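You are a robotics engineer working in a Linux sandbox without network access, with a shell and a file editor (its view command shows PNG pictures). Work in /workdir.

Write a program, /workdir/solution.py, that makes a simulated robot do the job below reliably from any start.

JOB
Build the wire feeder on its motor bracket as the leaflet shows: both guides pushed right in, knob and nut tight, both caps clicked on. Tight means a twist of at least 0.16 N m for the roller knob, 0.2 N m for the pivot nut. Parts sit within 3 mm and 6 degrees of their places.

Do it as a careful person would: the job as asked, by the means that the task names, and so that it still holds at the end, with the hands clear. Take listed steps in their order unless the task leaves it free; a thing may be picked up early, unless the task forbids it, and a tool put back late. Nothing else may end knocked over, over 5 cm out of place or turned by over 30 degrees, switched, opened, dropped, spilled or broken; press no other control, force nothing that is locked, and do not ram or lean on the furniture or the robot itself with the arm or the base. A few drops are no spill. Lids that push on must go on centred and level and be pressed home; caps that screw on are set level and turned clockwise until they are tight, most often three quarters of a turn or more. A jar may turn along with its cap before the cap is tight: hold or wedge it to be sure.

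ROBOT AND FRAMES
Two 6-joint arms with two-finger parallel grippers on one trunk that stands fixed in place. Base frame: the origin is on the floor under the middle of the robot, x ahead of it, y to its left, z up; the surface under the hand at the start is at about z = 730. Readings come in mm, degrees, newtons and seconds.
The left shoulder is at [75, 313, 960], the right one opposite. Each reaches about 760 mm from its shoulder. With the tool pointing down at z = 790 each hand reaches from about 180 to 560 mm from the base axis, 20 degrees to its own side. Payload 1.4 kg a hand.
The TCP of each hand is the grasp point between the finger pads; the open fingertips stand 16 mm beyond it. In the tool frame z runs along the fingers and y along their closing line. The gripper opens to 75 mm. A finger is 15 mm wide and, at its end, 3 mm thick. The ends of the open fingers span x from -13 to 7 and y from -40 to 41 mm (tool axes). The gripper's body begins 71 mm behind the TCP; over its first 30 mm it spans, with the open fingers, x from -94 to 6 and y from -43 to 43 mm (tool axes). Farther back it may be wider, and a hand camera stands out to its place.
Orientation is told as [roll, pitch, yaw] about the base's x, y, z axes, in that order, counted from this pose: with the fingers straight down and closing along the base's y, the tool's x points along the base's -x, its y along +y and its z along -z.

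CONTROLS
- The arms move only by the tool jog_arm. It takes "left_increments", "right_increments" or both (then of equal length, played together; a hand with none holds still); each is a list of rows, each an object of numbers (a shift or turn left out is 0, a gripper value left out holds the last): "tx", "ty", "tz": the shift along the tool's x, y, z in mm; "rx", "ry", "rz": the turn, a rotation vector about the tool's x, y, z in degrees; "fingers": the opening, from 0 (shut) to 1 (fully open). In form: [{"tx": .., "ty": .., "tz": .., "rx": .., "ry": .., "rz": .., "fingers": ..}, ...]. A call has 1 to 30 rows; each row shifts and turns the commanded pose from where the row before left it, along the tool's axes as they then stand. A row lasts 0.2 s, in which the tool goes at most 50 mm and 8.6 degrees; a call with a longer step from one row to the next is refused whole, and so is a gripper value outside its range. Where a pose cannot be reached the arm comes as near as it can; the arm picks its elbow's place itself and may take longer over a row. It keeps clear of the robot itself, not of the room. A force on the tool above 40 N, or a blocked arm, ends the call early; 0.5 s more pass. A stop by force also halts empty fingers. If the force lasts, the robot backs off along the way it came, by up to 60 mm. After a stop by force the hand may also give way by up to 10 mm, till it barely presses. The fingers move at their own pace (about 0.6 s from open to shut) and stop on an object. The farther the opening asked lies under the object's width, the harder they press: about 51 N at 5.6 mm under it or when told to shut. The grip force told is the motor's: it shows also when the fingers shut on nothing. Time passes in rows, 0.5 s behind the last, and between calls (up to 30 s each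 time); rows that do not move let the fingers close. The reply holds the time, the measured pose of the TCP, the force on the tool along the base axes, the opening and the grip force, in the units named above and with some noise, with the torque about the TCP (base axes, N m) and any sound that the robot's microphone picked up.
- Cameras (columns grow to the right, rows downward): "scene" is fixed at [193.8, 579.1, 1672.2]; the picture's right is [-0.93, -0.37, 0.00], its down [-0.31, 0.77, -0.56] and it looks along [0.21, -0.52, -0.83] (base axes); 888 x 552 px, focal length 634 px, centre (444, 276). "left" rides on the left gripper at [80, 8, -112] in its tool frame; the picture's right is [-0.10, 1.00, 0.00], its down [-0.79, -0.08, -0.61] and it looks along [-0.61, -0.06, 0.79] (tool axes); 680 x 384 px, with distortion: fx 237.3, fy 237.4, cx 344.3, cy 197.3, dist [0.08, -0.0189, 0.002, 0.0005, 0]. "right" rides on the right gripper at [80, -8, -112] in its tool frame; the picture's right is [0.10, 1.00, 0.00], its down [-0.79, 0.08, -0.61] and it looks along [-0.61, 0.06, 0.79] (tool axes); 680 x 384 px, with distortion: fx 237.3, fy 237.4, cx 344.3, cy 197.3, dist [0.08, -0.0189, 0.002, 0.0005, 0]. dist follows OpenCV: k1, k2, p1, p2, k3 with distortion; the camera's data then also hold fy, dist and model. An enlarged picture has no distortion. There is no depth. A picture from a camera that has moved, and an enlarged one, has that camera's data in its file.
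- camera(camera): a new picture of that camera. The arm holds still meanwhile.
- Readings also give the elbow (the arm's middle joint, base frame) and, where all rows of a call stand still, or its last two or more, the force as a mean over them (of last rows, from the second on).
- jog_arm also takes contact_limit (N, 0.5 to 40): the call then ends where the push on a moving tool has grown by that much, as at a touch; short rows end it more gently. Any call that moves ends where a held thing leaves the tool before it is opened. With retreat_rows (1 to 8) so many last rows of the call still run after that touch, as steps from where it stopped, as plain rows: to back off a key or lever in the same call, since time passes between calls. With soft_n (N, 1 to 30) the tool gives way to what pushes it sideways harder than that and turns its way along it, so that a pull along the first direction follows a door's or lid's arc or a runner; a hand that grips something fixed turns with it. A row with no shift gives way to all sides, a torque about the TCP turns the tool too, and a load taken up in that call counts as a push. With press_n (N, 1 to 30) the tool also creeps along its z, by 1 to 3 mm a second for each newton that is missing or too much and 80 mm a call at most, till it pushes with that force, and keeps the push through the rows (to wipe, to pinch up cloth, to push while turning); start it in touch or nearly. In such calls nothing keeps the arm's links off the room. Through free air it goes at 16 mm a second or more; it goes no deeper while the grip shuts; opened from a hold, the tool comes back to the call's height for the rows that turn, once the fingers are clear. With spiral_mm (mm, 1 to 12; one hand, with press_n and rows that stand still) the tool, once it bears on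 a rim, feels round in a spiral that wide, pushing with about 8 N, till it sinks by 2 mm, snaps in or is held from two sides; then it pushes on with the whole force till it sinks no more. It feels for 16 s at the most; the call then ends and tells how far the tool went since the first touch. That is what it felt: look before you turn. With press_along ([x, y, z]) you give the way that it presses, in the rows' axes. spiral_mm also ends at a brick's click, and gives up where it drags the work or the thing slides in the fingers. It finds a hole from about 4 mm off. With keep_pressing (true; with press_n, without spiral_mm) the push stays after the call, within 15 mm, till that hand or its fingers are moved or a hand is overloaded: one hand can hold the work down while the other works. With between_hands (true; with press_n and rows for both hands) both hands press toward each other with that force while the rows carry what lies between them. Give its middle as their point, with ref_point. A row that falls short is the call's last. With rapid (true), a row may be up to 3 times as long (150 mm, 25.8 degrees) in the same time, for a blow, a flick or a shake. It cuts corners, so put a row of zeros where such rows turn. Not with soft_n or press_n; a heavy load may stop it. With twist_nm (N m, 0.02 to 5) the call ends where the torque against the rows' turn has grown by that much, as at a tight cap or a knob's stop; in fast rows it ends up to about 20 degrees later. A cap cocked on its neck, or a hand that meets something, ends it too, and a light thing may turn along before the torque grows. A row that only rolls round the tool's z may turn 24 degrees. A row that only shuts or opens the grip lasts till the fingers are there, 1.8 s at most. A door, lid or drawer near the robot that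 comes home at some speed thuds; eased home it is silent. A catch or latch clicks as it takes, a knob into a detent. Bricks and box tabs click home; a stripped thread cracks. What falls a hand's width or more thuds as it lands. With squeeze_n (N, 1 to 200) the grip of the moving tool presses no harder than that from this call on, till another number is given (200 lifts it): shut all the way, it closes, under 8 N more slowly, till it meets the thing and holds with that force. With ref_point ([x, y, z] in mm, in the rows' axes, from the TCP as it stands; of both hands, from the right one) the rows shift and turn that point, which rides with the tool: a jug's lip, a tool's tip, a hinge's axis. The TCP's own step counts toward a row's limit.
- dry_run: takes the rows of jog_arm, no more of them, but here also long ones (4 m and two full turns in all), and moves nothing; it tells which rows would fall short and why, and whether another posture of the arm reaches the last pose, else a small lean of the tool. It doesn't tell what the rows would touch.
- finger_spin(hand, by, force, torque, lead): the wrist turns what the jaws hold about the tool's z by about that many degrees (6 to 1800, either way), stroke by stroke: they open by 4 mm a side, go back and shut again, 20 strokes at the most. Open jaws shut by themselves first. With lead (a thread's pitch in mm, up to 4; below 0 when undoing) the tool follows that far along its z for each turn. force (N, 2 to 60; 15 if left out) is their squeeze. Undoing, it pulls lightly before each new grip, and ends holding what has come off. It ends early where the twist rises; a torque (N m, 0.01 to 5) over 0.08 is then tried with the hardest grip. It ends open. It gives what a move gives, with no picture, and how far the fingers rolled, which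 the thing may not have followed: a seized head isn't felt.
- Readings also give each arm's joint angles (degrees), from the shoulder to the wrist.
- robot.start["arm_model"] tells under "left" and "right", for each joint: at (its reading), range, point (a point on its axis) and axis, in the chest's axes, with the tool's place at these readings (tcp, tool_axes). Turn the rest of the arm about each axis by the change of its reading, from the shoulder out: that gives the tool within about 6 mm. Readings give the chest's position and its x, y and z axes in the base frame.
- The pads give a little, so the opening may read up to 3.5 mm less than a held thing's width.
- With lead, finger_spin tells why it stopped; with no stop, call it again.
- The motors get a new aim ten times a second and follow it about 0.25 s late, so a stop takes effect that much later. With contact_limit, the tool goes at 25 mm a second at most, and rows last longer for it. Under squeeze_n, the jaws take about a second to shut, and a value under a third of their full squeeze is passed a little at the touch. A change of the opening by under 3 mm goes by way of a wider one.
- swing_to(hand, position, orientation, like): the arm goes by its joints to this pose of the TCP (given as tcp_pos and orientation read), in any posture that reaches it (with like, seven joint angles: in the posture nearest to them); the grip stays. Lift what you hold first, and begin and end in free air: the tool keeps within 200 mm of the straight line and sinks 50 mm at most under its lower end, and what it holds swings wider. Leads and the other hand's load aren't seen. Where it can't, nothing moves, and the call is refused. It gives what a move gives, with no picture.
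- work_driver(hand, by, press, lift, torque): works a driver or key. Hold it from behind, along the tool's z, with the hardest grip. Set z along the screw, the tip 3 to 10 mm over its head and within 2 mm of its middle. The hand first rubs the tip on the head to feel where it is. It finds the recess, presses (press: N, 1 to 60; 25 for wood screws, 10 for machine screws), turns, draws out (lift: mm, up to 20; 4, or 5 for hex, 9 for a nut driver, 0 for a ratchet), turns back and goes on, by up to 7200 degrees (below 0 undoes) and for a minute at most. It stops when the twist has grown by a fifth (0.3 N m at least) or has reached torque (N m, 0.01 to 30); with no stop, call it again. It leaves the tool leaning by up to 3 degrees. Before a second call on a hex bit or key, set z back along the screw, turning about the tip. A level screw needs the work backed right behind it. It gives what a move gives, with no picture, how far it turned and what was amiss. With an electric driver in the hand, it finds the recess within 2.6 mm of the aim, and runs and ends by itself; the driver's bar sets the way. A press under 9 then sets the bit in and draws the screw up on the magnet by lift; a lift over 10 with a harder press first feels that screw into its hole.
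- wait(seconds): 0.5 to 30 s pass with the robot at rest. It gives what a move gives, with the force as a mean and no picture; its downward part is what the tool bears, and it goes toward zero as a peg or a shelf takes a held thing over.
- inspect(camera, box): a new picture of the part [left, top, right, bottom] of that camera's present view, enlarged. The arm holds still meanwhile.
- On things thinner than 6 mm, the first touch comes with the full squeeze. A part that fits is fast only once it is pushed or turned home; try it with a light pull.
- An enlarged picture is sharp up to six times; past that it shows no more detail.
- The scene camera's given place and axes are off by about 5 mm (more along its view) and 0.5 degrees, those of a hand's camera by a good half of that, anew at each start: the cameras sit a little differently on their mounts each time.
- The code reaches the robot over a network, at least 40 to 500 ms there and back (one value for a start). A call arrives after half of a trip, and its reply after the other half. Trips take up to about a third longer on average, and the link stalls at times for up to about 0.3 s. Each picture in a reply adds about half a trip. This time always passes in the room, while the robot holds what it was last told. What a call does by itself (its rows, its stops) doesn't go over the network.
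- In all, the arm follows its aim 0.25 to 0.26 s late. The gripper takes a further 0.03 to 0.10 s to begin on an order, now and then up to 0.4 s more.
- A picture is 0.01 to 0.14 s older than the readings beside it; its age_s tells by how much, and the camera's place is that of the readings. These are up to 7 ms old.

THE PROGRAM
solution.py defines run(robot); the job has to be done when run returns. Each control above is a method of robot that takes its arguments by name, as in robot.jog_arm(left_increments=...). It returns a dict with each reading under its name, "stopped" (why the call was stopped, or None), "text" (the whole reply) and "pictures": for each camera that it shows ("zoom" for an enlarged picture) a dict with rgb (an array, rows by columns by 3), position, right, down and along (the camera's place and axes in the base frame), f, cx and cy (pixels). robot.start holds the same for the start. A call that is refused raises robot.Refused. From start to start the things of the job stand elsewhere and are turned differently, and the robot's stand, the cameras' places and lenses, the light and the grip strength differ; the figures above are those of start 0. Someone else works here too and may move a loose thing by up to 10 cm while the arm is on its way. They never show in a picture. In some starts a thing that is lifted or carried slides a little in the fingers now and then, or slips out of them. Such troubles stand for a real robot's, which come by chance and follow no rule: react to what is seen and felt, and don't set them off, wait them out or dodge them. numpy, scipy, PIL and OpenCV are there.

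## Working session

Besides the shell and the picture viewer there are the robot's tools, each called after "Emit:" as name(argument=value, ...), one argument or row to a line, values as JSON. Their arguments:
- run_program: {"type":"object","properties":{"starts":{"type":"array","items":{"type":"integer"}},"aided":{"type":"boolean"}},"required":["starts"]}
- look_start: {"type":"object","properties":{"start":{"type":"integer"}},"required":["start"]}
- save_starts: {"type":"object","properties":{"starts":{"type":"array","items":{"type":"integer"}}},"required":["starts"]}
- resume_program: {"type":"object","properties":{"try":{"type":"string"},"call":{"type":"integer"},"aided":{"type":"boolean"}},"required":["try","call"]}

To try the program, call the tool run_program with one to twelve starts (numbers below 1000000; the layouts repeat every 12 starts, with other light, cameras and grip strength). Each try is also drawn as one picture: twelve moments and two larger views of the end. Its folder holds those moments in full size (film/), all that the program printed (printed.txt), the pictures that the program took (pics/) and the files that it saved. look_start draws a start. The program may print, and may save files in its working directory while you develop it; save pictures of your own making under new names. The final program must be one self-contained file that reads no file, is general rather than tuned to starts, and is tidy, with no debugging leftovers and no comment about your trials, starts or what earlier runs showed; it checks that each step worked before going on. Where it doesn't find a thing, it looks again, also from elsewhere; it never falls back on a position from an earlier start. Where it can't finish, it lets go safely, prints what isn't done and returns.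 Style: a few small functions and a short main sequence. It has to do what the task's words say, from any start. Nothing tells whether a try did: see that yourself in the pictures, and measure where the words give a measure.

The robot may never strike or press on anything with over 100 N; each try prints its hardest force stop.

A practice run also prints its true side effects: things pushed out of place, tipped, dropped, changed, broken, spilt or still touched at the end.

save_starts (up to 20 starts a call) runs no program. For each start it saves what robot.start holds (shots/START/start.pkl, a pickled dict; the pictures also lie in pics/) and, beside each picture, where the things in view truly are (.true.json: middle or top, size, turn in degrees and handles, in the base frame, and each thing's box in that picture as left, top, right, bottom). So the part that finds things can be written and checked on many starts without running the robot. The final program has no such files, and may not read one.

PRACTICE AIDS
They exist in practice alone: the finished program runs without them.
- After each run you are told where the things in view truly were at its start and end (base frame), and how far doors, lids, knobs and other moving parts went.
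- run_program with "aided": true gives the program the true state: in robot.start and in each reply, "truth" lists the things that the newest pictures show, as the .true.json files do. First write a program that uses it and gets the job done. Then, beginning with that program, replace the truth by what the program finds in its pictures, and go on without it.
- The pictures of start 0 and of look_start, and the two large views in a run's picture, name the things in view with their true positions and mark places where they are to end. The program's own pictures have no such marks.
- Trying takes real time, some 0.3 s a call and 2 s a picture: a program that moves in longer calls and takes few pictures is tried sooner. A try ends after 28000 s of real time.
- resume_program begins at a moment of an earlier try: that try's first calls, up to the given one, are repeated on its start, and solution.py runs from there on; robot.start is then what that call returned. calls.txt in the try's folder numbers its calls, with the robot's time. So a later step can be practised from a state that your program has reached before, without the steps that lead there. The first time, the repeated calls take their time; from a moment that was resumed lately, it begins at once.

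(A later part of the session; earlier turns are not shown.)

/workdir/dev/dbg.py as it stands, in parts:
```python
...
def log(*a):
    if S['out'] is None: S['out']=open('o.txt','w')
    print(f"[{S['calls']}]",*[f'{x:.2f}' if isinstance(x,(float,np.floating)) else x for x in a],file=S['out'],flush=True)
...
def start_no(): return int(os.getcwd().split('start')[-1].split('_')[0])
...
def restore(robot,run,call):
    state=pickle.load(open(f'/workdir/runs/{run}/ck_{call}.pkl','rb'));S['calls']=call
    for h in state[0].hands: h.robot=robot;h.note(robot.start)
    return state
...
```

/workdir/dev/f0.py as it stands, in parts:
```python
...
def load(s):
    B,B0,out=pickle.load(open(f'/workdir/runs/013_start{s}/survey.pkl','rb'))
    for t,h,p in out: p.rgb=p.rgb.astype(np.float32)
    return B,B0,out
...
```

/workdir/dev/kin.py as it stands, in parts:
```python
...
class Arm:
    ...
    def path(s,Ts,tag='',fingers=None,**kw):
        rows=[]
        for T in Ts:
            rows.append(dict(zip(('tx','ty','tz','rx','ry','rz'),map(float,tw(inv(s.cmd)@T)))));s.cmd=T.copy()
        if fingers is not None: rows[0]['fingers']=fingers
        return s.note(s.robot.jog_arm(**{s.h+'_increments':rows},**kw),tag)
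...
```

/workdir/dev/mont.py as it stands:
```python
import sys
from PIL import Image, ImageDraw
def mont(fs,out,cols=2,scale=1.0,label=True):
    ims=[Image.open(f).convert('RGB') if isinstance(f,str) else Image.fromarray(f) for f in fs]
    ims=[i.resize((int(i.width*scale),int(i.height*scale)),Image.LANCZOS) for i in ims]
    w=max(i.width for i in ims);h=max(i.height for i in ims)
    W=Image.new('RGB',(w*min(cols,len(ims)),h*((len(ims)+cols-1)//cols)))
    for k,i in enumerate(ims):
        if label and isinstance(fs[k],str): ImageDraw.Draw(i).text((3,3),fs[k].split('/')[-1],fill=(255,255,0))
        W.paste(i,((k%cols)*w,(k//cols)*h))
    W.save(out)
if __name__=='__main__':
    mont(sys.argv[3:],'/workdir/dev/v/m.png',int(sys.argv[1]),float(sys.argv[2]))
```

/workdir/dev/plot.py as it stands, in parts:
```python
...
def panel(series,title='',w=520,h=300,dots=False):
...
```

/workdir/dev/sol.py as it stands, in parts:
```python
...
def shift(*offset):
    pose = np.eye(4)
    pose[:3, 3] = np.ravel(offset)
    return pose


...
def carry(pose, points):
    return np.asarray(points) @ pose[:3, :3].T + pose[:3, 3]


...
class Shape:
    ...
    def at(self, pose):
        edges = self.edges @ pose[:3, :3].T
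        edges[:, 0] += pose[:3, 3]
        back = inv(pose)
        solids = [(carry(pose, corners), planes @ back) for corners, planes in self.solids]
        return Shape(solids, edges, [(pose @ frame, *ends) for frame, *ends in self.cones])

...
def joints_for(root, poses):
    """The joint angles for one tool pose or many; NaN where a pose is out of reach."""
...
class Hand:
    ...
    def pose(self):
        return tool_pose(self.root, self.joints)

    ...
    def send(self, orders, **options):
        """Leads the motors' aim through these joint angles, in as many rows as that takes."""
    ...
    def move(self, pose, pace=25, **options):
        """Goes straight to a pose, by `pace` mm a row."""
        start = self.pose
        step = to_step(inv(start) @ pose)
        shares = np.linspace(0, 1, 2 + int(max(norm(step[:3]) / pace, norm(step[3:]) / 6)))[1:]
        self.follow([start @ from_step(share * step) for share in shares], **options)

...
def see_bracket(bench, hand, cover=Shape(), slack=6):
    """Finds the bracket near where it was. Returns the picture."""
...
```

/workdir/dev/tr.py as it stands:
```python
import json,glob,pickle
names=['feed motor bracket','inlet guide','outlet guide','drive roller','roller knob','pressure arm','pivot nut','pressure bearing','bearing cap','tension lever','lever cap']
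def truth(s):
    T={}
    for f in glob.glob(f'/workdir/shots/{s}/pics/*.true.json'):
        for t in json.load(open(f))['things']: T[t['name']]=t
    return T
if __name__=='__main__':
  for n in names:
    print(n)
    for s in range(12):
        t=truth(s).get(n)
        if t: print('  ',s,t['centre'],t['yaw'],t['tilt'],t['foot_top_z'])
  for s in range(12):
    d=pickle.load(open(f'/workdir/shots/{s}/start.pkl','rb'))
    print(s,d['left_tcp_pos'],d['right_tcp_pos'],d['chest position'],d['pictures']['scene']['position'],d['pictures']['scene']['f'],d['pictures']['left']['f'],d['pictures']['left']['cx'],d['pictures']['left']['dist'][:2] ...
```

```bash
cd /workdir/runs; for s in 2 6; do grep -v '\] offsets' 014_start$s/o.txt | tail -n +16; grep offsets 014_start$s/o.txt | tail -1; done; python3 ../dev/mont.py 3 0.75 $(ls 014_start2/fit/*.jpg | tail -9)
```

```text
[28] CHECKPOINT cal t 65.30 cpu 7.97
[28] plan drive roller 6.58 right 225 -30.00 8
[31] loose drive roller [577.35   4.14 731.91] [-0.  0.  1.] moved [5.35 2.14 1.91] 0.82
[33] loose drive roller [575.9    5.63 731.4 ] [-0.  0.  1.] moved [-1.45  1.49 -0.5 ] 0.86
[34] at grip [-0.46 -1.97 -0.98  0.34  0.12  0.26]
[35] closed 28.00 53.50
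[37] held drive roller [ 6.81 -0.12 19.1 ] [-1.96 -0.12 -0.02  0.02  0.08 -0.  ] 0.83
[37] CHECKPOINT picked t 77.30 cpu 8.73
[37] bring 1.68 190
[39] bracket right [-1.86 -1.    0.34  0.04  0.16  0.01] 0.64
[40] held drive roller [ 6.84 -0.13 19.08] [-0.04 -0.01  0.    0.03  0.05 -0.  ] 0.79
[40] off [-4.06 -2.   30.25  0.43  0.76 -0.36] q [ 37.13  24.29 105.45  28.66  24.35  47.43]
[42] bracket right [-0.36 -0.44  0.21  0.11  0.04  0.03] 0.67
[43] held drive roller [ 6.87 -0.13 19.03] [-0.05 -0.01  0.03  0.02  0.   -0.  ] 0.80
[43] off [-2.75  0.72 23.49  0.64  0.59 -0.25] q [ 37.54  24.64 106.7   26.85  24.45  47.08]
[45] bracket right [ 0.16  0.47  0.87  0.04 -0.02  0.07] 0.66
[46] held drive roller [ 6.87 -0.14 19.03] [-0.01 -0.   -0.    0.02  0.    0.  ] 0.80
[46] off [-1.33  0.84 23.31  0.54  0.36 -0.13] q [ 37.62  24.6  106.66  26.72  24.54  47.18]
[48] bracket right [ 0.47  0.85  0.45  0.11  0.01 -0.18] 0.66
[49] held drive roller [ 6.88 -0.13 19.03] [-0.    0.   -0.    0.02  0.01 -0.  ] 0.79
[49] off [-1.76  1.25 22.43  0.42  0.35  0.1 ] q [ 37.56  24.43 107.06  26.35  24.43  47.33]
[51] bracket right [ 0.85 -0.7  -0.5  -0.19 -0.08 -0.01] 0.66
[52] held drive roller [ 6.86 -0.13 19.05] [ 0.03  0.01 -0.01  0.01  0.01 -0.  ] 0.77
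[52] off [-0.57 -0.2  23.64  0.13  0.11 -0.25] q [ 37.51  24.33 107.07  26.11  24.42  46.98]
[52] CHECKPOINT brought t 89.50 cpu 9.81
[53] off [-1.05  2.53  8.38  0.54  0.42 -0.19]
[54] bracket right [-0.53 -1.17 -2.7   0.02 -0.22  0.1 ] 0.64
[55] held drive roller [ 6.83 -0.11 19.  ] [-0.01  0.01  0.06  0.01 -0.34  0.  ] 0.83
[55] off [-2.04  1.51 11.14  0.52 -0.14 -0.28]
[55] CHECKPOINT pushed t 92.50 cpu 10.03
[55] END t 92.50 cpu 10.03
[28] offsets [ 406.51  -27.64 -101.6   -13.42    4.93    2.1    -0.09    0.23    0.24   -3.88    0.11    4.12   12.25    2.87    2.6     0.11   -0.35    1.52    1.05   -1.8    -0.61] [0.97 0.54 0.74 0.6  0.66 0.55]
[28] CHECKPOINT cal t 59.80 cpu 6.96
[28] plan drive roller 3.85 left 330 7.50 6
[33] loose drive roller [545.35 298.36 726.44] [0.01 0.   1.  ] moved [ 3.35  0.36 -3.56] 0.80
[35] loose drive roller [545.62 298.21 726.95] [0.01 0.   1.  ] moved [ 0.28 -0.14  0.51] 0.88
[36] at grip [ 0.26  0.36  0.6  -0.12 -0.03  0.19]
[37] closed 28.40 58.90
[39] held drive roller [-0.88 -0.08 17.89] [-0.36 -0.08  0.16  0.06 -0.38 -0.  ] 0.83
[39] CHECKPOINT picked t 81.80 cpu 7.78
[39] bring 0.99 105
[41] bracket left [-0.39 -0.01  0.27 -0.14  0.16  0.02] 0.71
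[42] held drive roller [-0.89 -0.1  17.91] [ 0.01 -0.02 -0.02  0.02 -0.14  0.  ] 0.83
[42] off [-1.28  1.05 31.91 -0.02 -0.03 -0.23] q [-40.77  59.16  46.98  74.76  -6.93  99.19]
[44] bracket left [-0.06  0.61 -0.12  0.01  0.05  0.07] 0.67
[45] held drive roller [-0.86 -0.1  17.88] [-0.02  0.    0.03  0.01  0.06 -0.  ] 0.78
[45] off [ 0.34  1.41 22.15  0.63 -0.05 -0.07] q [-40.52  60.26  47.09  74.24  -6.95  99.17]
[47] bracket left [ 0.73 -1.14  1.09  0.02 -0.18 -0.07] 0.71
[48] held drive roller [-0.87 -0.1  17.89] [ 0.01 -0.   -0.01  0.01 -0.02  0.  ] 0.79
[48] off [ 0.37  1.09 21.53  0.63 -0.08  0.22] q [-40.66  60.04  47.43  73.89  -6.92  99.54]
[50] bracket left [ 0.1  -1.25 -0.01  0.02 -0.02 -0.16] 0.68
[51] held drive roller [-0.88 -0.1  17.9 ] [ 0.01  0.   -0.02  0.01 -0.02  0.  ] 0.80
[51] off [ 0.31  0.89 21.64  0.56 -0.09  0.2 ] q [-40.81  59.98  47.51  73.77  -6.91  99.5 ]
[53] bracket left [-0.24  0.11 -0.1  -0.06  0.03 -0.02] 0.71
[54] held drive roller [-0.9  -0.1  17.92] [ 0.01  0.   -0.02  0.01 -0.03  0.  ] 0.78
[54] off [ 0.16  0.33 21.4   0.42 -0.07  0.13] q [-40.76  60.    47.57  73.6   -6.99  99.36]
[54] CHECKPOINT brought t 94.40 cpu 8.89
[55] off [ 2.07  3.16  8.24  0.91  0.21 -0.05]
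[56] bracket left [-1.78  0.51 -2.28  0.5   0.3  -0.07] 0.69
[57] held drive roller [-1.18 -0.08 18.02] [ 0.27  0.01 -0.14 -0.02  0.3   0.  ] 0.71
[57] off [ 2.18  1.78 10.66  0.73  1.06  0.02]
[57] CHECKPOINT pushed t 97.70 cpu 9.12
[57] END t 97.70 cpu 9.12
[28] offsets [428.02 -55.73 -45.25  -5.82   1.46   1.02   0.45   0.1    0.1   -2.41  -1.01   0.76  -3.49  -0.27   2.08  -0.42   0.16   0.3   -2.22   0.21  -1.52] [0.55 0.44 0.57 0.51 0.44 0.51]
```

View /workdir/dev/v/m.png

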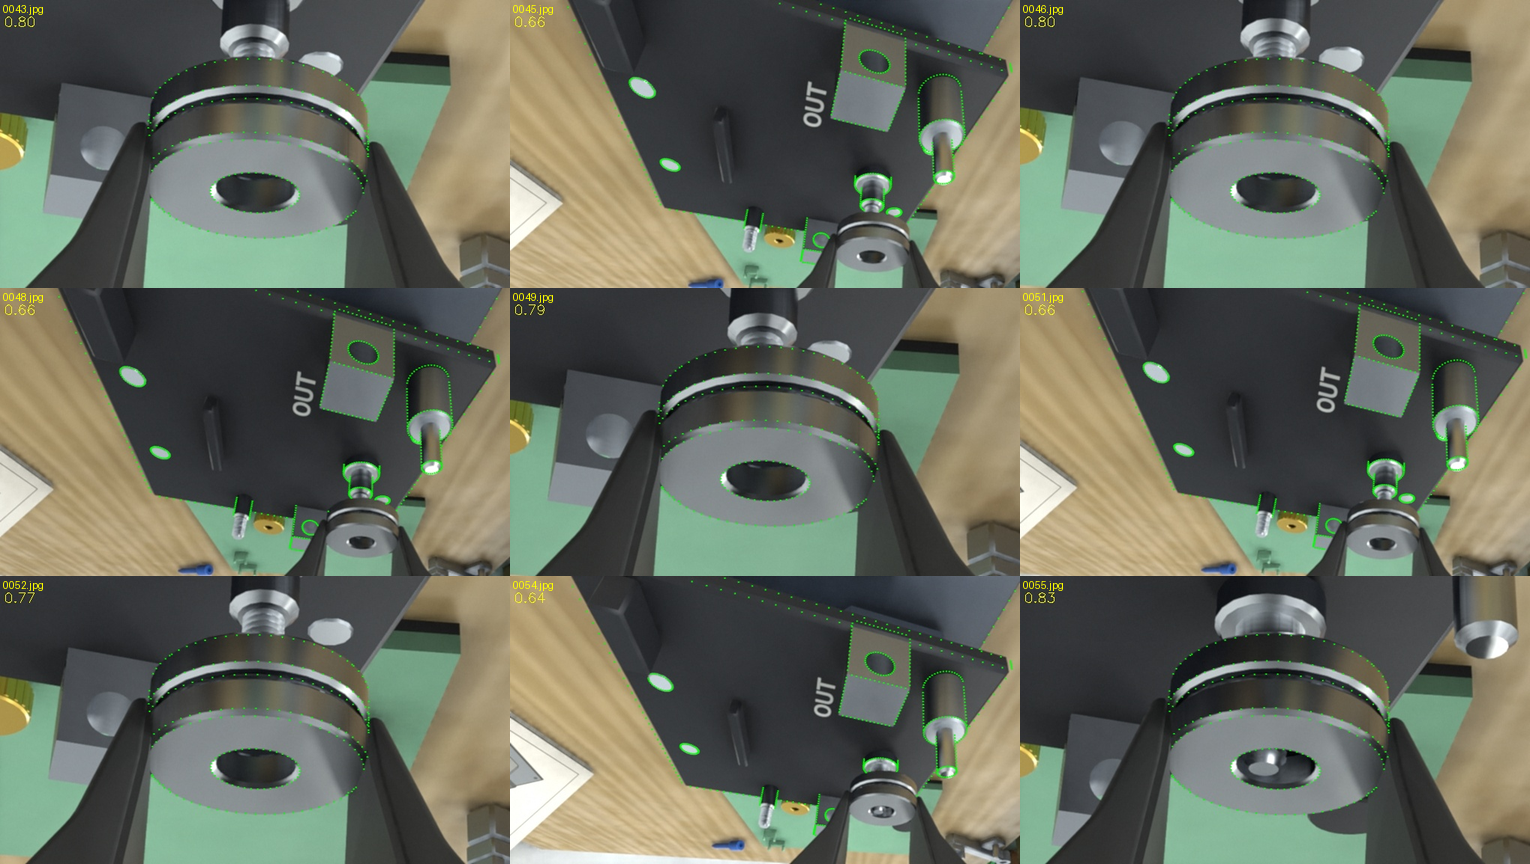

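```bash
cd /workdir/dev; cat > jg.py <<'E'
import sys,json,numpy as np
np.set_printoptions(precision=2,suppress=True,linewidth=200,formatter={'float':lambda x:f'{x:6.2f}'})
a0=int(sys.argv[2]) if len(sys.argv)>2 else 0;a1=int(sys.argv[3]) if len(sys.argv)>3 else 1e9
for l in open(f'/workdir/runs/{sys.argv[1]}/jog.txt'):
    c,h,t,n,a,o,m,w,F,T,x=json.loads(l);a,o,m=map(np.array,(a,o,m))
    if a0<=c<=a1: print(c,h[0],n,'mv',m-a,'lag',o-m,F,*x)
E
python3 jg.py 014_start2 29; python3 jg.py 014_start6 31
```

```text
29 r 1 mv [  0.07   0.13  -0.18   0.24  -0.02  -0.01] lag [ -0.11   0.43  -0.20   0.37   0.37   0.32] [1.1, 0.3, 0.3]
30 r 15 mv [  4.51  26.20 -24.78 -27.57   3.52 -60.37] lag [  0.07  -0.77   1.63  -1.47   0.31   0.07] [7.1, 3.8, 1.0]
32 r 2 mv [  0.87   0.57   5.45  -9.96  -4.27  -9.98] lag [  0.26   0.18   1.20  -0.84  -0.68  -0.34] [5.3, 2.4, 0.7]
34 r 3 mv [ -0.64   4.04  -4.72   2.94   3.91   9.73] lag [ -0.20   0.67   0.23   0.08   0.71   0.61] [-3.1, 0.4, 0.0]
35 r 1 mv [ -0.05   0.10  -0.14   0.09   0.25   0.22] lag [ -0.15   0.57   0.37  -0.02   0.46   0.39] [-5.0, -1.3, 2.1]
36 r 2 mv [  0.03  -1.90  -1.20   4.70  -0.11  -0.00] lag [ -0.03  -1.50  -1.21   0.21   0.11   0.00] [6.6, 2.8, -3.5]
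38 r 18 mv [  9.27 -46.53  63.50 -13.41   5.08  12.67] lag [  0.25   0.44   0.99  -1.13   0.24   0.02] [0.4, -0.9, 0.9]
41 r 2 mv [  0.41   0.36   1.25  -1.80   0.10  -0.35] lag [  0.35   0.70   0.64  -1.15   0.56  -0.29] [-0.3, 0.0, 1.2]
44 r 1 mv [  0.07  -0.05  -0.04  -0.13   0.09   0.10] lag [  0.42  -1.20   0.88  -1.24   0.21  -0.01] [2.0, 0.0, -0.2]
47 r 1 mv [ -0.05  -0.17   0.40  -0.37  -0.11   0.16] lag [  0.42  -1.09   0.35  -0.65  -0.14   0.12] [4.0, 1.6, -0.6]
50 r 1 mv [ -0.05  -0.10   0.01  -0.24  -0.02  -0.36] lag [  0.40  -1.12  -0.32  -0.52  -0.29  -0.24] [5.4, 4.5, -0.9]
53 r 8 mv [  0.19   1.61   1.47  -2.62  -0.03  -0.13] lag [  0.05   3.59   2.46  -1.97  -0.77   0.71] [0.8, -1.9, 15.8]
31 l 1 mv [  0.08   0.00   0.08   0.01  -0.10  -0.08] lag [ -0.17   0.21  -0.06   0.33  -0.35  -0.10] [-0.3, 0.6, -0.2]
32 l 21 mv [-31.51  58.31 -48.40  -9.23  -7.67  86.46] lag [ -0.10   1.11  -0.02  -0.19  -0.19   0.52] [-4.4, -0.1, 2.3]
34 l 2 mv [ -0.16   2.11   6.38  -8.85  -0.14  10.54] lag [ -0.28   0.78  -0.00  -0.26  -0.45   0.53] [-10.4, -1.2, 1.5]
36 l 4 mv [ -0.14   9.29 -14.44   7.35   0.08 -20.10] lag [ -0.23   0.78  -0.40   0.41   0.35  -0.25] [1.4, 0.8, 0.7]
37 l 1 mv [ -0.00   0.11  -0.11   0.09   0.01   0.09] lag [ -0.23   0.68  -0.29   0.31   0.34  -0.34] [0.3, 0.6, 1.3]
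38 l 2 mv [  0.10  -2.67  -1.32   4.11  -0.08  -0.02] lag [ -0.10  -1.14  -0.45   0.58   0.08   0.02] [7.4, 1.1, -2.5]
40 l 22 mv [-47.67  -6.44  -5.69   8.59  -0.52  21.44] lag [  0.05   0.97   0.38  -0.58   0.23   0.15] [-1.7, 0.8, 0.3]
43 l 2 mv [  0.24   1.11   0.12  -0.52  -0.01  -0.02] lag [  0.21   0.18   1.24  -1.21  -0.14   0.32] [-2.2, 0.7, 0.6]
46 l 1 mv [ -0.14  -0.23   0.33  -0.35   0.02   0.37] lag [  0.01  -1.29   0.71  -0.72   0.30   0.14] [7.6, -5.8, -0.3]
49 l 1 mv [ -0.15  -0.06   0.08  -0.12   0.02  -0.04] lag [  0.05  -1.45   0.80  -0.76   0.12  -0.56] [5.3, -4.5, -0.8]
52 l 1 mv [  0.05   0.02   0.06  -0.17  -0.08  -0.14] lag [ -0.10  -1.51   0.83  -0.67   0.10  -0.44] [4.3, -3.6, -1.3]
55 l 9 mv [  0.29   0.13   2.83  -2.46  -0.37  -0.46] lag [ -0.35   3.25   3.02  -2.80   2.64  -0.05] [4.9, -1.6, 16.0]
```

```bash
cat > /workdir/solution.py <<'E'
import sys; sys.path.insert(0,'/workdir/dev')
from dbg import *
@guarded
def run(robot):
    s=start_no();b,h,held,goal=restore(robot,f'014_start{s}',{2:52,6:54}[s]);p=b.parts[2]
    P=shift(15*Z)@h.pose;h.move(P);rng=np.random.default_rng(0);bias=np.zeros(6)
    B0=b.bracket.copy()
    sol.log=lambda *a:None
    for name,amps,rep in(('a',np.linspace(2,.7,12),1),('b',np.linspace(3,.7,16),1),('c',np.linspace(1.8,.7,10),2),('d',np.linspace(2.2,1,6),1)):
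        log(name)
        for k in range(7):
            G=shift(rng.uniform(-3,3,3))@P;q=joints_for(h.root,G)-h.offsets+bias
            sg=rng.choice([-1,1],6)
            h.send([q+sg*h.friction*a*(-1)**i for i,a in enumerate(amps) for _ in range(rep)]+[q])
            lag=h.ordered-h.motors
            if k==0: bias=lag
            see_bracket(b,h,p.shape.at(h.pose@held))
            log('err',h.pose[:3,3]-G[:3,3],'hidden',carry(B0,p.seat[:3,3])-carry(b.bracket,p.seat[:3,3]),'lag',lag,sg)
E
```

```text
(no output)
```

Emit:
resume_program(
  try="014_start6",
  call=54,
)

```text
start 6: the program ran to its end; ended at 212 s after 57 calls; force stops 0; side effects: wf drive is still touched; picture: runs/015_start6/film.png
truly, at the start (base frame, mm): feed motor bracket middle [422.0, -55.0, 781.0], turned -45.0 degrees; drive roller middle [542.0, 298.0, 736.0], turned 126.0 degrees; inlet guide middle [515.0, 224.0, 746.0], turned 109.0 degrees; outlet guide middle [422.0, -286.0, 746.0], turned 177.0 degrees; pressure arm middle [318.0, 245.0, 744.0], turned -128.0 degrees; pressure bearing middle [537.0, -262.0, 744.0], turned -88.0 degrees; tension lever middle [563.0, -206.0, 738.0], turned 80.0 degrees; roller knob middle [374.0, 107.0, 748.0], turned -13.0 degrees; pivot nut middle [549.0, 168.0, 747.0], turned -165.0 degrees; bearing cap middle [299.0, -346.0, 736.0], turned 138.0 degrees; lever cap middle [485.0, -461.0, 736.0], turned -177.0 degrees; roller parts board middle [466.0, 166.0, 742.0], turned -89.0 degrees; locking peg middle [322.0, -664.0, 747.0], turned -90.0 degrees; castor wheel middle [425.0, -601.0, 746.0], turned to -0.1 degrees (shut 0.0, open 360.0); castor bag middle [433.0, -628.0, 751.0]; castor fork middle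 [433.0, -620.0, 750.0], turned to -1.6 degrees (shut 0.0, open 360.0)
truly, at the end (base frame, mm): feed motor bracket middle [422.0, -55.0, 781.0], turned -45.0 degrees; drive roller middle [395.0, -79.0, 841.0], turned 102.0 degrees; inlet guide middle [515.0, 224.0, 746.0], turned 109.0 degrees; outlet guide middle [422.0, -286.0, 746.0], turned 177.0 degrees; pressure arm middle [318.0, 245.0, 744.0], turned -128.0 degrees; pressure bearing middle [537.0, -262.0, 744.0], turned -88.0 degrees; tension lever middle [563.0, -206.0, 738.0], turned 80.0 degrees; roller knob middle [374.0, 107.0, 748.0], turned -13.0 degrees; pivot nut middle [549.0, 168.0, 747.0], turned -165.0 degrees; bearing cap middle [299.0, -346.0, 736.0], turned 138.0 degrees; lever cap middle [485.0, -461.0, 736.0], turned -177.0 degrees; lever parts board middle [460.0, -300.0, 742.0], turned -90.0 degrees; roller parts board middle [466.0, 166.0, 742.0], turned -89.0 degrees; castor wheel middle [425.0, -601.0, 746.0], turned to -0.1 degrees (shut 0.0, open 360.0); castor fork middle [433.0, -620.0, 750.0], turned to -1.6 degrees (shut 0.0, open 360.0); castor bag middle [433.0, -628.0, 751.0]
truly, parts that move: castor wheel turns from 0 (shut) to 360 (open) degrees: -0.1 at the start, -0.1 to -0.1 on the way, -0.1 at the end; castor fork turns from 0 (shut) to 360 (open) degrees: -1.6 at the start, -1.6 to -1.6 on the way, -1.6 at the end
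```

```bash
cd /workdir/runs; ls | tail -2; cat $(ls -d 015*)/o.txt
```

```text
014_start6
015_start6
[55] a
[57] err [ 0.93  0.55 -1.62] hidden [-1.59 -1.37  0.43] lag [-0.04 -0.8   1.25 -0.86 -0.22 -0.22] [-1 -1 -1  1  1  1]
[59] err [-2.31  2.   -7.16] hidden [-0.53 -0.6  -0.01] lag [-0.04 -0.57 -0.8   0.43 -0.25 -0.06] [ 1  1 -1  1  1 -1]
[61] err [-2.12 -0.36 -3.29] hidden [-0.53 -0.39 -0.26] lag [ 0.14 -0.42 -0.24  0.15 -0.2  -0.28] [ 1 -1 -1  1 -1  1]
[63] err [-2.01  2.   -3.91] hidden [-1.44 -1.27  0.35] lag [-0.02 -0.18 -0.77  0.29 -0.38 -0.12] [-1 -1 -1  1  1  1]
[65] err [0.07 0.56 2.53] hidden [-1.09 -0.68  0.08] lag [-0.12 -0.51  1.23 -0.99 -0.16  0.24] [ 1  1 -1  1  1  1]
[67] err [-1.61 -0.47 -0.06] hidden [-0.04  0.   -0.09] lag [ 0.1  -0.03 -0.27  0.18 -0.17 -0.09] [ 1  1  1  1 -1 -1]
[69] err [-1.78  0.42 -1.85] hidden [-0.39 -0.83  0.55] lag [ 0.05 -0.57  0.39 -0.38 -0.22  0.21] [ 1 -1  1  1 -1 -1]
[69] b
[71] err [-1.43  1.52 -0.9 ] hidden [-0.84 -1.21  0.25] lag [-0.05 -0.41  0.33 -0.57 -0.29  0.01] [-1  1 -1 -1  1  1]
[73] err [ 1.02 -0.94 -0.88] hidden [-0.47 -0.48  0.25] lag [-0.03 -0.6   0.47 -0.32 -0.32 -0.13] [-1 -1  1  1 -1 -1]
[75] err [ 1.32  0.37 -3.5 ] hidden [-0.84 -0.98  0.32] lag [-0.21 -0.77  0.18 -0.14 -0.16 -0.11] [ 1  1  1 -1  1 -1]
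[77] err [ 0.19 -0.73  0.61] hidden [-1.52 -1.04  0.05] lag [-0.05 -0.23  0.05 -0.24 -0.12 -0.11] [ 1  1  1 -1  1  1]
[79] err [-0.37 -0.09 -0.42] hidden [-0.36 -0.4   0.12] lag [-0.02 -0.6   0.59 -0.83 -0.26 -0.09] [ 1 -1  1  1  1  1]
[81] err [-0.3   0.26  0.52] hidden [-1.13 -1.32  0.28] lag [-0.04 -0.03 -0.28 -0.23 -0.31 -0.11] [-1 -1  1  1 -1  1]
[83] err [-0.53  0.34 -4.89] hidden [-0.77 -0.49 -0.08] lag [-0.05 -0.51 -0.6   0.26 -0.27  0.04] [-1 -1 -1  1 -1  1]
[83] c
[85] err [-1.06 -0.75 -4.12] hidden [-0.59 -0.4   0.4 ] lag [ 0.07 -0.89  0.29 -0.42 -0.22 -0.27] [ 1  1 -1 -1 -1  1]
[87] err [0.51 0.54 1.64] hidden [-1.23 -1.51  0.69] lag [-0.02 -0.39 -0.31  0.04 -0.21  0.18] [-1  1 -1  1  1  1]
[89] err [1.96 0.75 3.04] hidden [-1.04 -1.31  0.24] lag [-0.11 -0.45  0.14 -0.24 -0.31 -0.14] [-1  1 -1 -1 -1 -1]
[91] err [0.77 1.69 1.29] hidden [-1.14 -1.14  0.36] lag [-0.09 -0.51 -0.11 -0.27 -0.37  0.17] [-1  1  1 -1 -1  1]
[93] err [ 2.37 -2.24  8.44] hidden [-0.5  -0.79  0.41] lag [ 0.13 -0.05  0.59 -0.26 -0.33 -0.27] [ 1 -1  1  1 -1 -1]
[95] err [2.03 0.43 3.82] hidden [-0.49 -0.16 -0.13] lag [-0.08 -0.3   0.04 -0.1  -0.34  0.  ] [-1 -1 -1  1  1 -1]
[97] err [ 3.1  -0.01  9.64] hidden [-0.82 -0.27  0.47] lag [-0.11 -0.4   1.55 -1.31 -0.37 -0.09] [-1  1  1 -1 -1 -1]
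[97] d
[99] err [1.55 0.75 6.43] hidden [-1.69 -1.08 -0.3 ] lag [-0.11 -0.25  0.5  -0.71 -0.23  0.15] [ 1 -1  1  1  1  1]
[101] err [ 1.01  0.25 -0.5 ] hidden [-1.15 -0.85  0.39] lag [-0.19 -0.05  0.01 -0.2  -0.26  0.  ] [-1 -1 -1  1  1  1]
[103] err [-0.09  0.28 -3.83] hidden [-1.02 -1.06  0.16] lag [-0.09 -0.13 -0.57  0.18 -0.3  -0.26] [-1  1 -1  1  1 -1]
[105] err [-1.94  0.42 -5.38] hidden [-1.49 -1.33  0.47] lag [-0.01  0.05 -1.29  0.61 -0.2  -0.03] [ 1  1  1 -1  1  1]
[107] err [-0.17 -0.17 -5.13] hidden [0.3  0.06 0.46] lag [-0.04 -0.99  0.8  -0.68 -0.34  0.02] [-1  1  1 -1  1  1]
[109] err [ 1.02 -0.08 -2.01] hidden [-0.7  -0.53  0.08] lag [-0.15 -0.73  1.   -0.82 -0.3  -0.  ] [-1 -1 -1 -1 -1 -1]
[111] err [-0.39 -0.18 -4.79] hidden [-0.85 -1.06 -0.03] lag [-0.04 -0.48 -0.13 -0.03 -0.3  -0.1 ] [-1 -1  1 -1  1  1]
[111] END t 212.00 cpu 3.60
```

```bash
cd /workdir/dev; python3 jg.py 015_start6 | cut -c1-112
```

```text
55 l 1 mv [ -0.06   0.23  -3.49   3.58   0.14   0.13] lag [  0.06  -1.39   0.09   0.09  -0.14  -0.13] [0.6, -0.7
56 l 13 mv [  0.05   0.97  -1.28   0.41   0.08   0.15] lag [ -0.04  -0.80   1.25  -0.86  -0.22  -0.22] [-5.4, 3.
58 l 13 mv [  0.18  -1.85   4.16  -2.17  -0.20  -0.60] lag [ -0.04  -0.57  -0.80   0.43  -0.25  -0.06] [7.3, -5.
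60 l 13 mv [ -0.43   1.51  -3.98   2.01  -0.04   0.48] lag [  0.14  -0.42  -0.24   0.15  -0.20  -0.28] [7.5, -5.
62 l 13 mv [  0.11  -1.98   4.81  -2.69   0.18  -0.12] lag [ -0.02  -0.18  -0.77   0.29  -0.38  -0.12] [-1.9, 1.
64 l 13 mv [  0.22   0.97  -4.55   3.20  -0.22  -0.48] lag [ -0.12  -0.51   1.23  -0.99  -0.16   0.24] [2.8, -2.
66 l 13 mv [ -0.18  -0.32   2.38  -2.20   0.01   0.30] lag [  0.10  -0.03  -0.27   0.18  -0.17  -0.09] [3.9, -3.
68 l 13 mv [  0.23  -0.68   0.57   0.57   0.04  -0.47] lag [  0.05  -0.57   0.39  -0.38  -0.22   0.21] [1.6, -1.
70 l 17 mv [ -0.14   0.95  -1.30   0.42   0.07   0.44] lag [ -0.05  -0.41   0.33  -0.57  -0.29   0.01] [2.5, -0.
72 l 17 mv [  0.01  -1.20   1.76  -1.01  -0.04   0.34] lag [ -0.03  -0.60   0.47  -0.32  -0.32  -0.13] [4.1, -4.
74 l 23 mv [ -0.06   1.73  -2.20   0.73  -0.15   0.23] lag [ -0.21  -0.77   0.18  -0.14  -0.16  -0.11] [-2.7, 2.
76 l 23 mv [ -0.10  -0.47   0.48  -0.31  -0.05  -0.06] lag [ -0.05  -0.23   0.05  -0.24  -0.12  -0.11] [3.8, -3.
78 l 17 mv [  0.27  -1.17   2.02  -0.39   0.14  -0.31] lag [ -0.02  -0.60   0.59  -0.83  -0.26  -0.09] [0.6, 0.2
80 l 17 mv [  0.13  -0.16  -0.10  -0.03   0.05  -0.10] lag [ -0.04  -0.03  -0.28  -0.23  -0.31  -0.11] [-1.0, 0.
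82 l 23 mv [ -0.03   2.26  -3.43   1.48  -0.05  -0.11] lag [ -0.05  -0.51  -0.60   0.26  -0.26   0.03] [-1.4, 2.
84 l 21 mv [ -0.22  -1.13   2.04  -0.77  -0.04   0.39] lag [  0.07  -0.89   0.29  -0.42  -0.22  -0.27] [-1.3, 2.
86 l 21 mv [  0.57  -0.31   0.26  -0.61   0.05  -1.08] lag [ -0.02  -0.39  -0.31   0.05  -0.21   0.18] [-7.4, 4.
88 l 21 mv [ -0.25  -1.48   1.27   0.05   0.11   0.67] lag [ -0.11  -0.45   0.14  -0.24  -0.31  -0.14] [3.3, -3.
90 l 21 mv [  0.24   1.41  -1.45   0.42   0.06  -0.58] lag [ -0.09  -0.51  -0.11  -0.27  -0.37   0.17] [1.0, 0.0
92 l 21 mv [ -0.65  -1.62   1.05  -0.64  -0.03   0.89] lag [  0.13  -0.05   0.59  -0.26  -0.33  -0.27] [-2.2, 2.
94 l 21 mv [  0.41   1.97  -3.15   1.84   0.00  -0.48] lag [ -0.08  -0.30   0.04  -0.10  -0.34   0.00] [6.9, -6.
96 l 21 mv [ -0.20  -0.59  -0.24   0.60   0.03   0.32] lag [ -0.11  -0.41   1.55  -1.30  -0.37  -0.09] [-1.7, 1.
98 l 7 mv [  0.13   1.29  -0.56  -0.41  -0.14  -0.37] lag [ -0.11  -0.25   0.50  -0.71  -0.23   0.15] [8.1, -5.5
100 l 7 mv [  0.04  -0.27   1.84  -1.21   0.03   0.42] lag [ -0.19  -0.05   0.01  -0.20  -0.26   0.00] [-0.9, 0.
102 l 7 mv [ -0.13   0.70  -0.96   0.54   0.04   0.30] lag [ -0.09  -0.13  -0.57   0.18  -0.30  -0.26] [0.2, -0.
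104 l 7 mv [ -0.05  -2.10   5.07  -2.86  -0.11  -0.27] lag [ -0.01   0.05  -1.30   0.61  -0.20  -0.03] [-1.4, 2.
106 l 7 mv [ -0.43   1.13  -2.30   1.35   0.15   0.41] lag [ -0.04  -0.99   0.79  -0.68  -0.34   0.03] [-4.6, 4.
108 l 8 mv [  0.40   1.96  -5.52   3.27  -0.04  -0.26] lag [ -0.15  -0.73   1.00  -0.82  -0.30  -0.00] [-0.1, -0
110 l 7 mv [  0.13  -2.56   5.65  -2.97  -0.01  -0.15] lag [ -0.04  -0.48  -0.13  -0.03  -0.29  -0.10] [1.4, -1.
```

```bash
cd /workdir/dev; python3 - <<'E'
import json,numpy as np
np.set_printoptions(precision=2,suppress=True,linewidth=200,formatter={'float':lambda x:f'{x:6.2f}'})
R=[json.loads(l) for l in open('../runs/015_start6/jog.txt')]
R.sort(key=lambda r:r[6][2])
for r in R:
    o,m=np.array(r[5]),np.array(r[6]);print(r[0],m[1:4],(o-m)[1:4],r[8])
E
grep -n "" ../runs/015_start6/calls.txt | tail -5 | cut -c1-300; python3 - <<'E'
import pickle
d=pickle.load(open('/workdir/shots/6/start.pkl','rb'));print(d['arm_model']['left']);print({k:v for k,v in d['pictures']['left'].items() if k!='rgb'})
E
```

```text
108 [ 61.66  40.95  78.65] [ -0.73   1.00  -0.82] [-0.1, -0.2, -0.1]
98 [ 60.25  42.81  77.56] [ -0.25   0.50  -0.71] [8.1, -5.5, 0.0]
56 [ 61.11  42.99  77.47] [ -0.80   1.25  -0.86] [-5.4, 3.8, -2.1]
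60 [ 60.77  43.16  77.31] [ -0.42  -0.24   0.15] [7.5, -5.3, 0.7]
96 [ 58.96  43.37  77.97] [ -0.41   1.55  -1.30] [-1.7, 1.0, -1.7]
64 [ 59.76  43.42  77.83] [ -0.51   1.23  -0.99] [2.8, -2.9, 0.1]
82 [ 60.71  43.60  77.08] [ -0.51  -0.60   0.26] [-1.4, 2.1, -1.9]
94 [ 59.55  43.61  77.37] [ -0.30   0.04  -0.10] [6.9, -6.3, 0.1]
102 [ 60.67  43.69  76.89] [ -0.13  -0.57   0.18] [0.2, -0.8, -1.0]
55 [ 60.14  44.27  77.06] [ -1.39   0.09   0.09] [0.6, -0.7, -2.0]
74 [ 60.24  44.63  76.33] [ -0.77   0.18  -0.14] [-2.7, 2.0, -1.2]
100 [ 59.97  44.65  76.35] [ -0.05   0.01  -0.20] [-0.9, 0.8, -1.7]
70 [ 59.71  45.07  76.62] [ -0.41   0.33  -0.57] [2.5, -0.2, 0.0]
76 [ 59.77  45.10  76.02] [ -0.23   0.05  -0.24] [3.8, -3.3, -0.1]
84 [ 59.58  45.64  76.31] [ -0.89   0.29  -0.42] [-1.3, 2.0, -2.0]
90 [ 59.20  45.71  76.17] [ -0.51  -0.11  -0.27] [1.0, 0.0, -1.3]
66 [ 59.44  45.80  75.63] [ -0.03  -0.27   0.18] [3.9, -3.5, 0.1]
86 [ 59.27  45.90  75.70] [ -0.39  -0.31   0.05] [-7.4, 4.9, -2.8]
68 [ 58.76  46.38  76.20] [ -0.57   0.39  -0.38] [1.6, -1.3, -0.7]
106 [ 59.70  46.46  75.38] [ -0.99   0.79  -0.68] [-4.6, 4.9, -1.6]
110 [ 59.10  46.60  75.68] [ -0.48  -0.13  -0.03] [1.4, -1.4, -0.6]
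92 [ 57.58  46.76  75.53] [ -0.05   0.59  -0.26] [-2.2, 2.5, 0.5]
72 [ 58.51  46.83  75.61] [ -0.60   0.47  -0.32] [4.1, -4.1, -0.1]
80 [ 58.45  47.03  75.60] [ -0.03  -0.28  -0.23] [-1.0, 0.4, -0.5]
78 [ 58.60  47.13  75.63] [ -0.60   0.59  -0.83] [0.6, 0.2, -1.9]
58 [ 59.26  47.15  75.31] [ -0.57  -0.80   0.43] [7.3, -5.7, 0.1]
88 [ 57.79  47.16  75.75] [ -0.45   0.14  -0.24] [3.3, -3.4, 0.0]
62 [ 58.79  47.98  74.62] [ -0.18  -0.77   0.29] [-1.9, 1.9, -0.8]
104 [ 58.57  48.76  74.03] [  0.05  -1.30   0.61] [-1.4, 2.5, -1.9]
107:107 207.0 s inspect
108:108 209.5 s jog_arm
109:109 209.7 s inspect
110:110 212.0 s jog_arm
111:111 212.2 s inspect
{'at': [32.08, 17.11, 0.0, 85.8, 76.84, 89.27, 31.66], 'range': [[-148.0, 173.0], [-88.0, 118.0], [0.0, 0.0], [2.0, 175.0], [-88.0, 88.0], [2.0, 178.0], [-118.0, 118.0]], 'point': [[60.0, 300.0, -40.9], [76.9, 289.4, 0.0], [76.9, 289.4, 0.0], [142.8, 248.1, 252.3], [356.5, 114.1, 256.1], [390.2, 93.0, 182.2], [356.6, 113.5, 146.8]], 'axis': [[0.0, 0.0, -1.0], [0.5311, 0.8473, 0.0], [0.0, 0.0, 0.0], [0.5311, 0.8473, 0.0], [0.5311, 0.8473, 0.0], [0.8473, -0.5311, 0.0044], [0.003, 0.0131, 0.9999]], 'slides': [False, False, False, False, False, False, False], 'tcp': [312.2, 112.1, 15.9], 'tool_axes': [[-1.0, 0.0075, 0.0029], [0.0074, 0.9999, -0.0131], [-0.003, -0.0131, -0.9999]]}
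{'position': array([ 232.1,  121.6, 1087.4]), 'right': array([ 0.1045,  0.9945, -0.0135]), 'down': array([ 0.788 , -0.0745,  0.6112]), 'along': array([ 0.6068, -0.0745, -0.7914]), 'f': 237.3, 'cx': 344.3, 'cy': 197.3, 'fy': 237.4, 'dist': array([ 0.08  , -0.0189,  0.002 ,  0.0005,  0.    ]), 'model': 'radial', 'age_s': 0.041}
```

```bash
cat > /workdir/solution.py <<'E'
import sys; sys.path.insert(0,'/workdir/dev')
from dbg import *
@guarded
def run(robot):
    s=start_no();b,h,held,goal=restore(robot,f'014_start{s}',{2:52,6:54}[s]);p=b.parts[2]
    P=shift(30*Z)@h.pose;h.move(P);q=joints_for(h.root,P)-h.offsets;h.send([q]);D=[]
    for j in (2,3,1):
        for a in np.r_[np.arange(0,2,.25),np.arange(2,-2,-.25),np.arange(-2,.1,.25)]:
            h.send([q+a*np.eye(6)[j]]);r=h.reply
            D.append(np.r_[j,h.ordered-q,h.motors-q,r['left_joint angles'],r['left_force'],r['left_torque']])
    for k in range(10):
        h.send([q]);r=h.reply
        D.append(np.r_[j,h.ordered-q,h.motors-q,r['left_joint angles'],r['left_force'],r['left_torque']])
    np.save('d.npy',D);np.save('q.npy',q)
E
```

```text
(no output)
```

Emit:
resume_program(
  try="014_start6",
  call=54,
)

```text
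start 6: the program ran to its end; ended at 198 s after 111 calls; force stops 0; side effects: wf drive is still touched; picture: runs/016_start6/film.png
truly, at the start (base frame, mm): feed motor bracket middle [422.0, -55.0, 781.0], turned -45.0 degrees; drive roller middle [542.0, 298.0, 736.0], turned 126.0 degrees; inlet guide middle [515.0, 224.0, 746.0], turned 109.0 degrees; outlet guide middle [422.0, -286.0, 746.0], turned 177.0 degrees; pressure arm middle [318.0, 245.0, 744.0], turned -128.0 degrees; pressure bearing middle [537.0, -262.0, 744.0], turned -88.0 degrees; tension lever middle [563.0, -206.0, 738.0], turned 80.0 degrees; roller knob middle [374.0, 107.0, 748.0], turned -13.0 degrees; pivot nut middle [549.0, 168.0, 747.0], turned -165.0 degrees; bearing cap middle [299.0, -346.0, 736.0], turned 138.0 degrees; lever cap middle [485.0, -461.0, 736.0], turned -177.0 degrees; roller parts board middle [466.0, 166.0, 742.0], turned -89.0 degrees; locking peg middle [322.0, -664.0, 747.0], turned -90.0 degrees; castor wheel middle [425.0, -601.0, 746.0], turned to -0.1 degrees (shut 0.0, open 360.0); castor bag middle [433.0, -628.0, 751.0]; castor fork middle [433.0, -620.0, 750.0], turned to -1.6 degrees (shut 0.0, open 360.0)
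truly, at the end (base frame, mm): feed motor bracket middle [422.0, -55.0, 781.0], turned -45.0 degrees; drive roller middle [395.0, -80.0, 860.0], turned 101.0 degrees; inlet guide middle [515.0, 224.0, 746.0], turned 109.0 degrees; outlet guide middle [422.0, -286.0, 746.0], turned 177.0 degrees; pressure arm middle [318.0, 245.0, 744.0], turned -128.0 degrees; pressure bearing middle [537.0, -262.0, 744.0], turned -88.0 degrees; tension lever middle [563.0, -206.0, 738.0], turned 80.0 degrees; roller knob middle [374.0, 107.0, 748.0], turned -13.0 degrees; pivot nut middle [549.0, 168.0, 747.0], turned -165.0 degrees; bearing cap middle [299.0, -346.0, 736.0], turned 138.0 degrees; lever cap middle [485.0, -461.0, 736.0], turned -177.0 degrees; lever parts board middle [460.0, -300.0, 742.0], turned -90.0 degrees; roller parts board middle [466.0, 166.0, 742.0], turned -89.0 degrees; castor wheel middle [425.0, -601.0, 746.0], turned to -0.1 degrees (shut 0.0, open 360.0); castor fork middle [433.0, -620.0, 750.0], turned to -1.6 degrees (shut 0.0, open 360.0); castor bag middle [433.0, -628.0, 751.0]
truly, parts that move: castor wheel turns from 0 (shut) to 360 (open) degrees: -0.1 at the start, -0.1 to -0.1 on the way, -0.1 at the end; castor fork turns from 0 (shut) to 360 (open) degrees: -1.6 at the start, -1.6 to -1.6 on the way, -1.6 at the end
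```

```bash
cd /workdir/dev; cat plot.py
```

```text
import numpy as np,cv2
COL=[(0,0,0),(255,0,0),(0,140,0),(0,0,255),(200,120,0),(160,0,160),(0,160,160)]
def panel(series,title='',w=520,h=300,dots=False):
    im=np.full((h,w,3),255,np.uint8)
    series=[(np.arange(len(s)),np.asarray(s)) if not isinstance(s,tuple) else (np.asarray(s[0]),np.asarray(s[1])) for s in series]
    xs=np.concatenate([s[0] for s in series]);ys=np.concatenate([s[1] for s in series])
    x0,x1,y0,y1=xs.min(),xs.max()+1e-9,np.nanmin(ys),np.nanmax(ys)+1e-9
    f=lambda x,y:(int(45+(x-x0)/(x1-x0)*(w-55)),int(h-20-(y-y0)/(y1-y0)*(h-40)))
    for y in np.linspace(y0,y1,5):
        cv2.line(im,f(x0,y),f(x1,y),(220,220,220));cv2.putText(im,f'{y:.2f}',(0,f(x0,y)[1]+4),0,.38,(0,0,0))
    for x in np.linspace(x0,x1,5): cv2.putText(im,f'{x:.1f}',(f(x,y0)[0]-20,h-4),0,.38,(0,0,0))
    for (x,y),c in zip(series,COL*5):
        P=[f(a,b) for a,b in zip(x,y) if b==b]
        if not dots: cv2.polylines(im,[np.array(P)],False,c,1,cv2.LINE_AA)
        for p in P: cv2.circle(im,p,2,c,-1)
    cv2.putText(im,title,(50,12),0,.45,(0,0,0))
    return im
```

```bash
cd /workdir/dev; python3 - <<'E'
from plot import *
D=np.load('../runs/016_start6/d.npy')
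a=[panel([D[:,1+j],D[:,7+j]],f'joint {j} aim, motor') for j in (1,2,3)]
b=[panel([D[:,13+k]-D[0,13+k] for k in (1,3,4)],'told joints'),panel([D[:,20+k] for k in range(3)],'force'),panel([D[:,23+k] for k in range(3)],'torque')]
cv2.imwrite('v/m.png',np.vstack([np.hstack(a),np.hstack(b)]))
E
```

```text
(no output)
```

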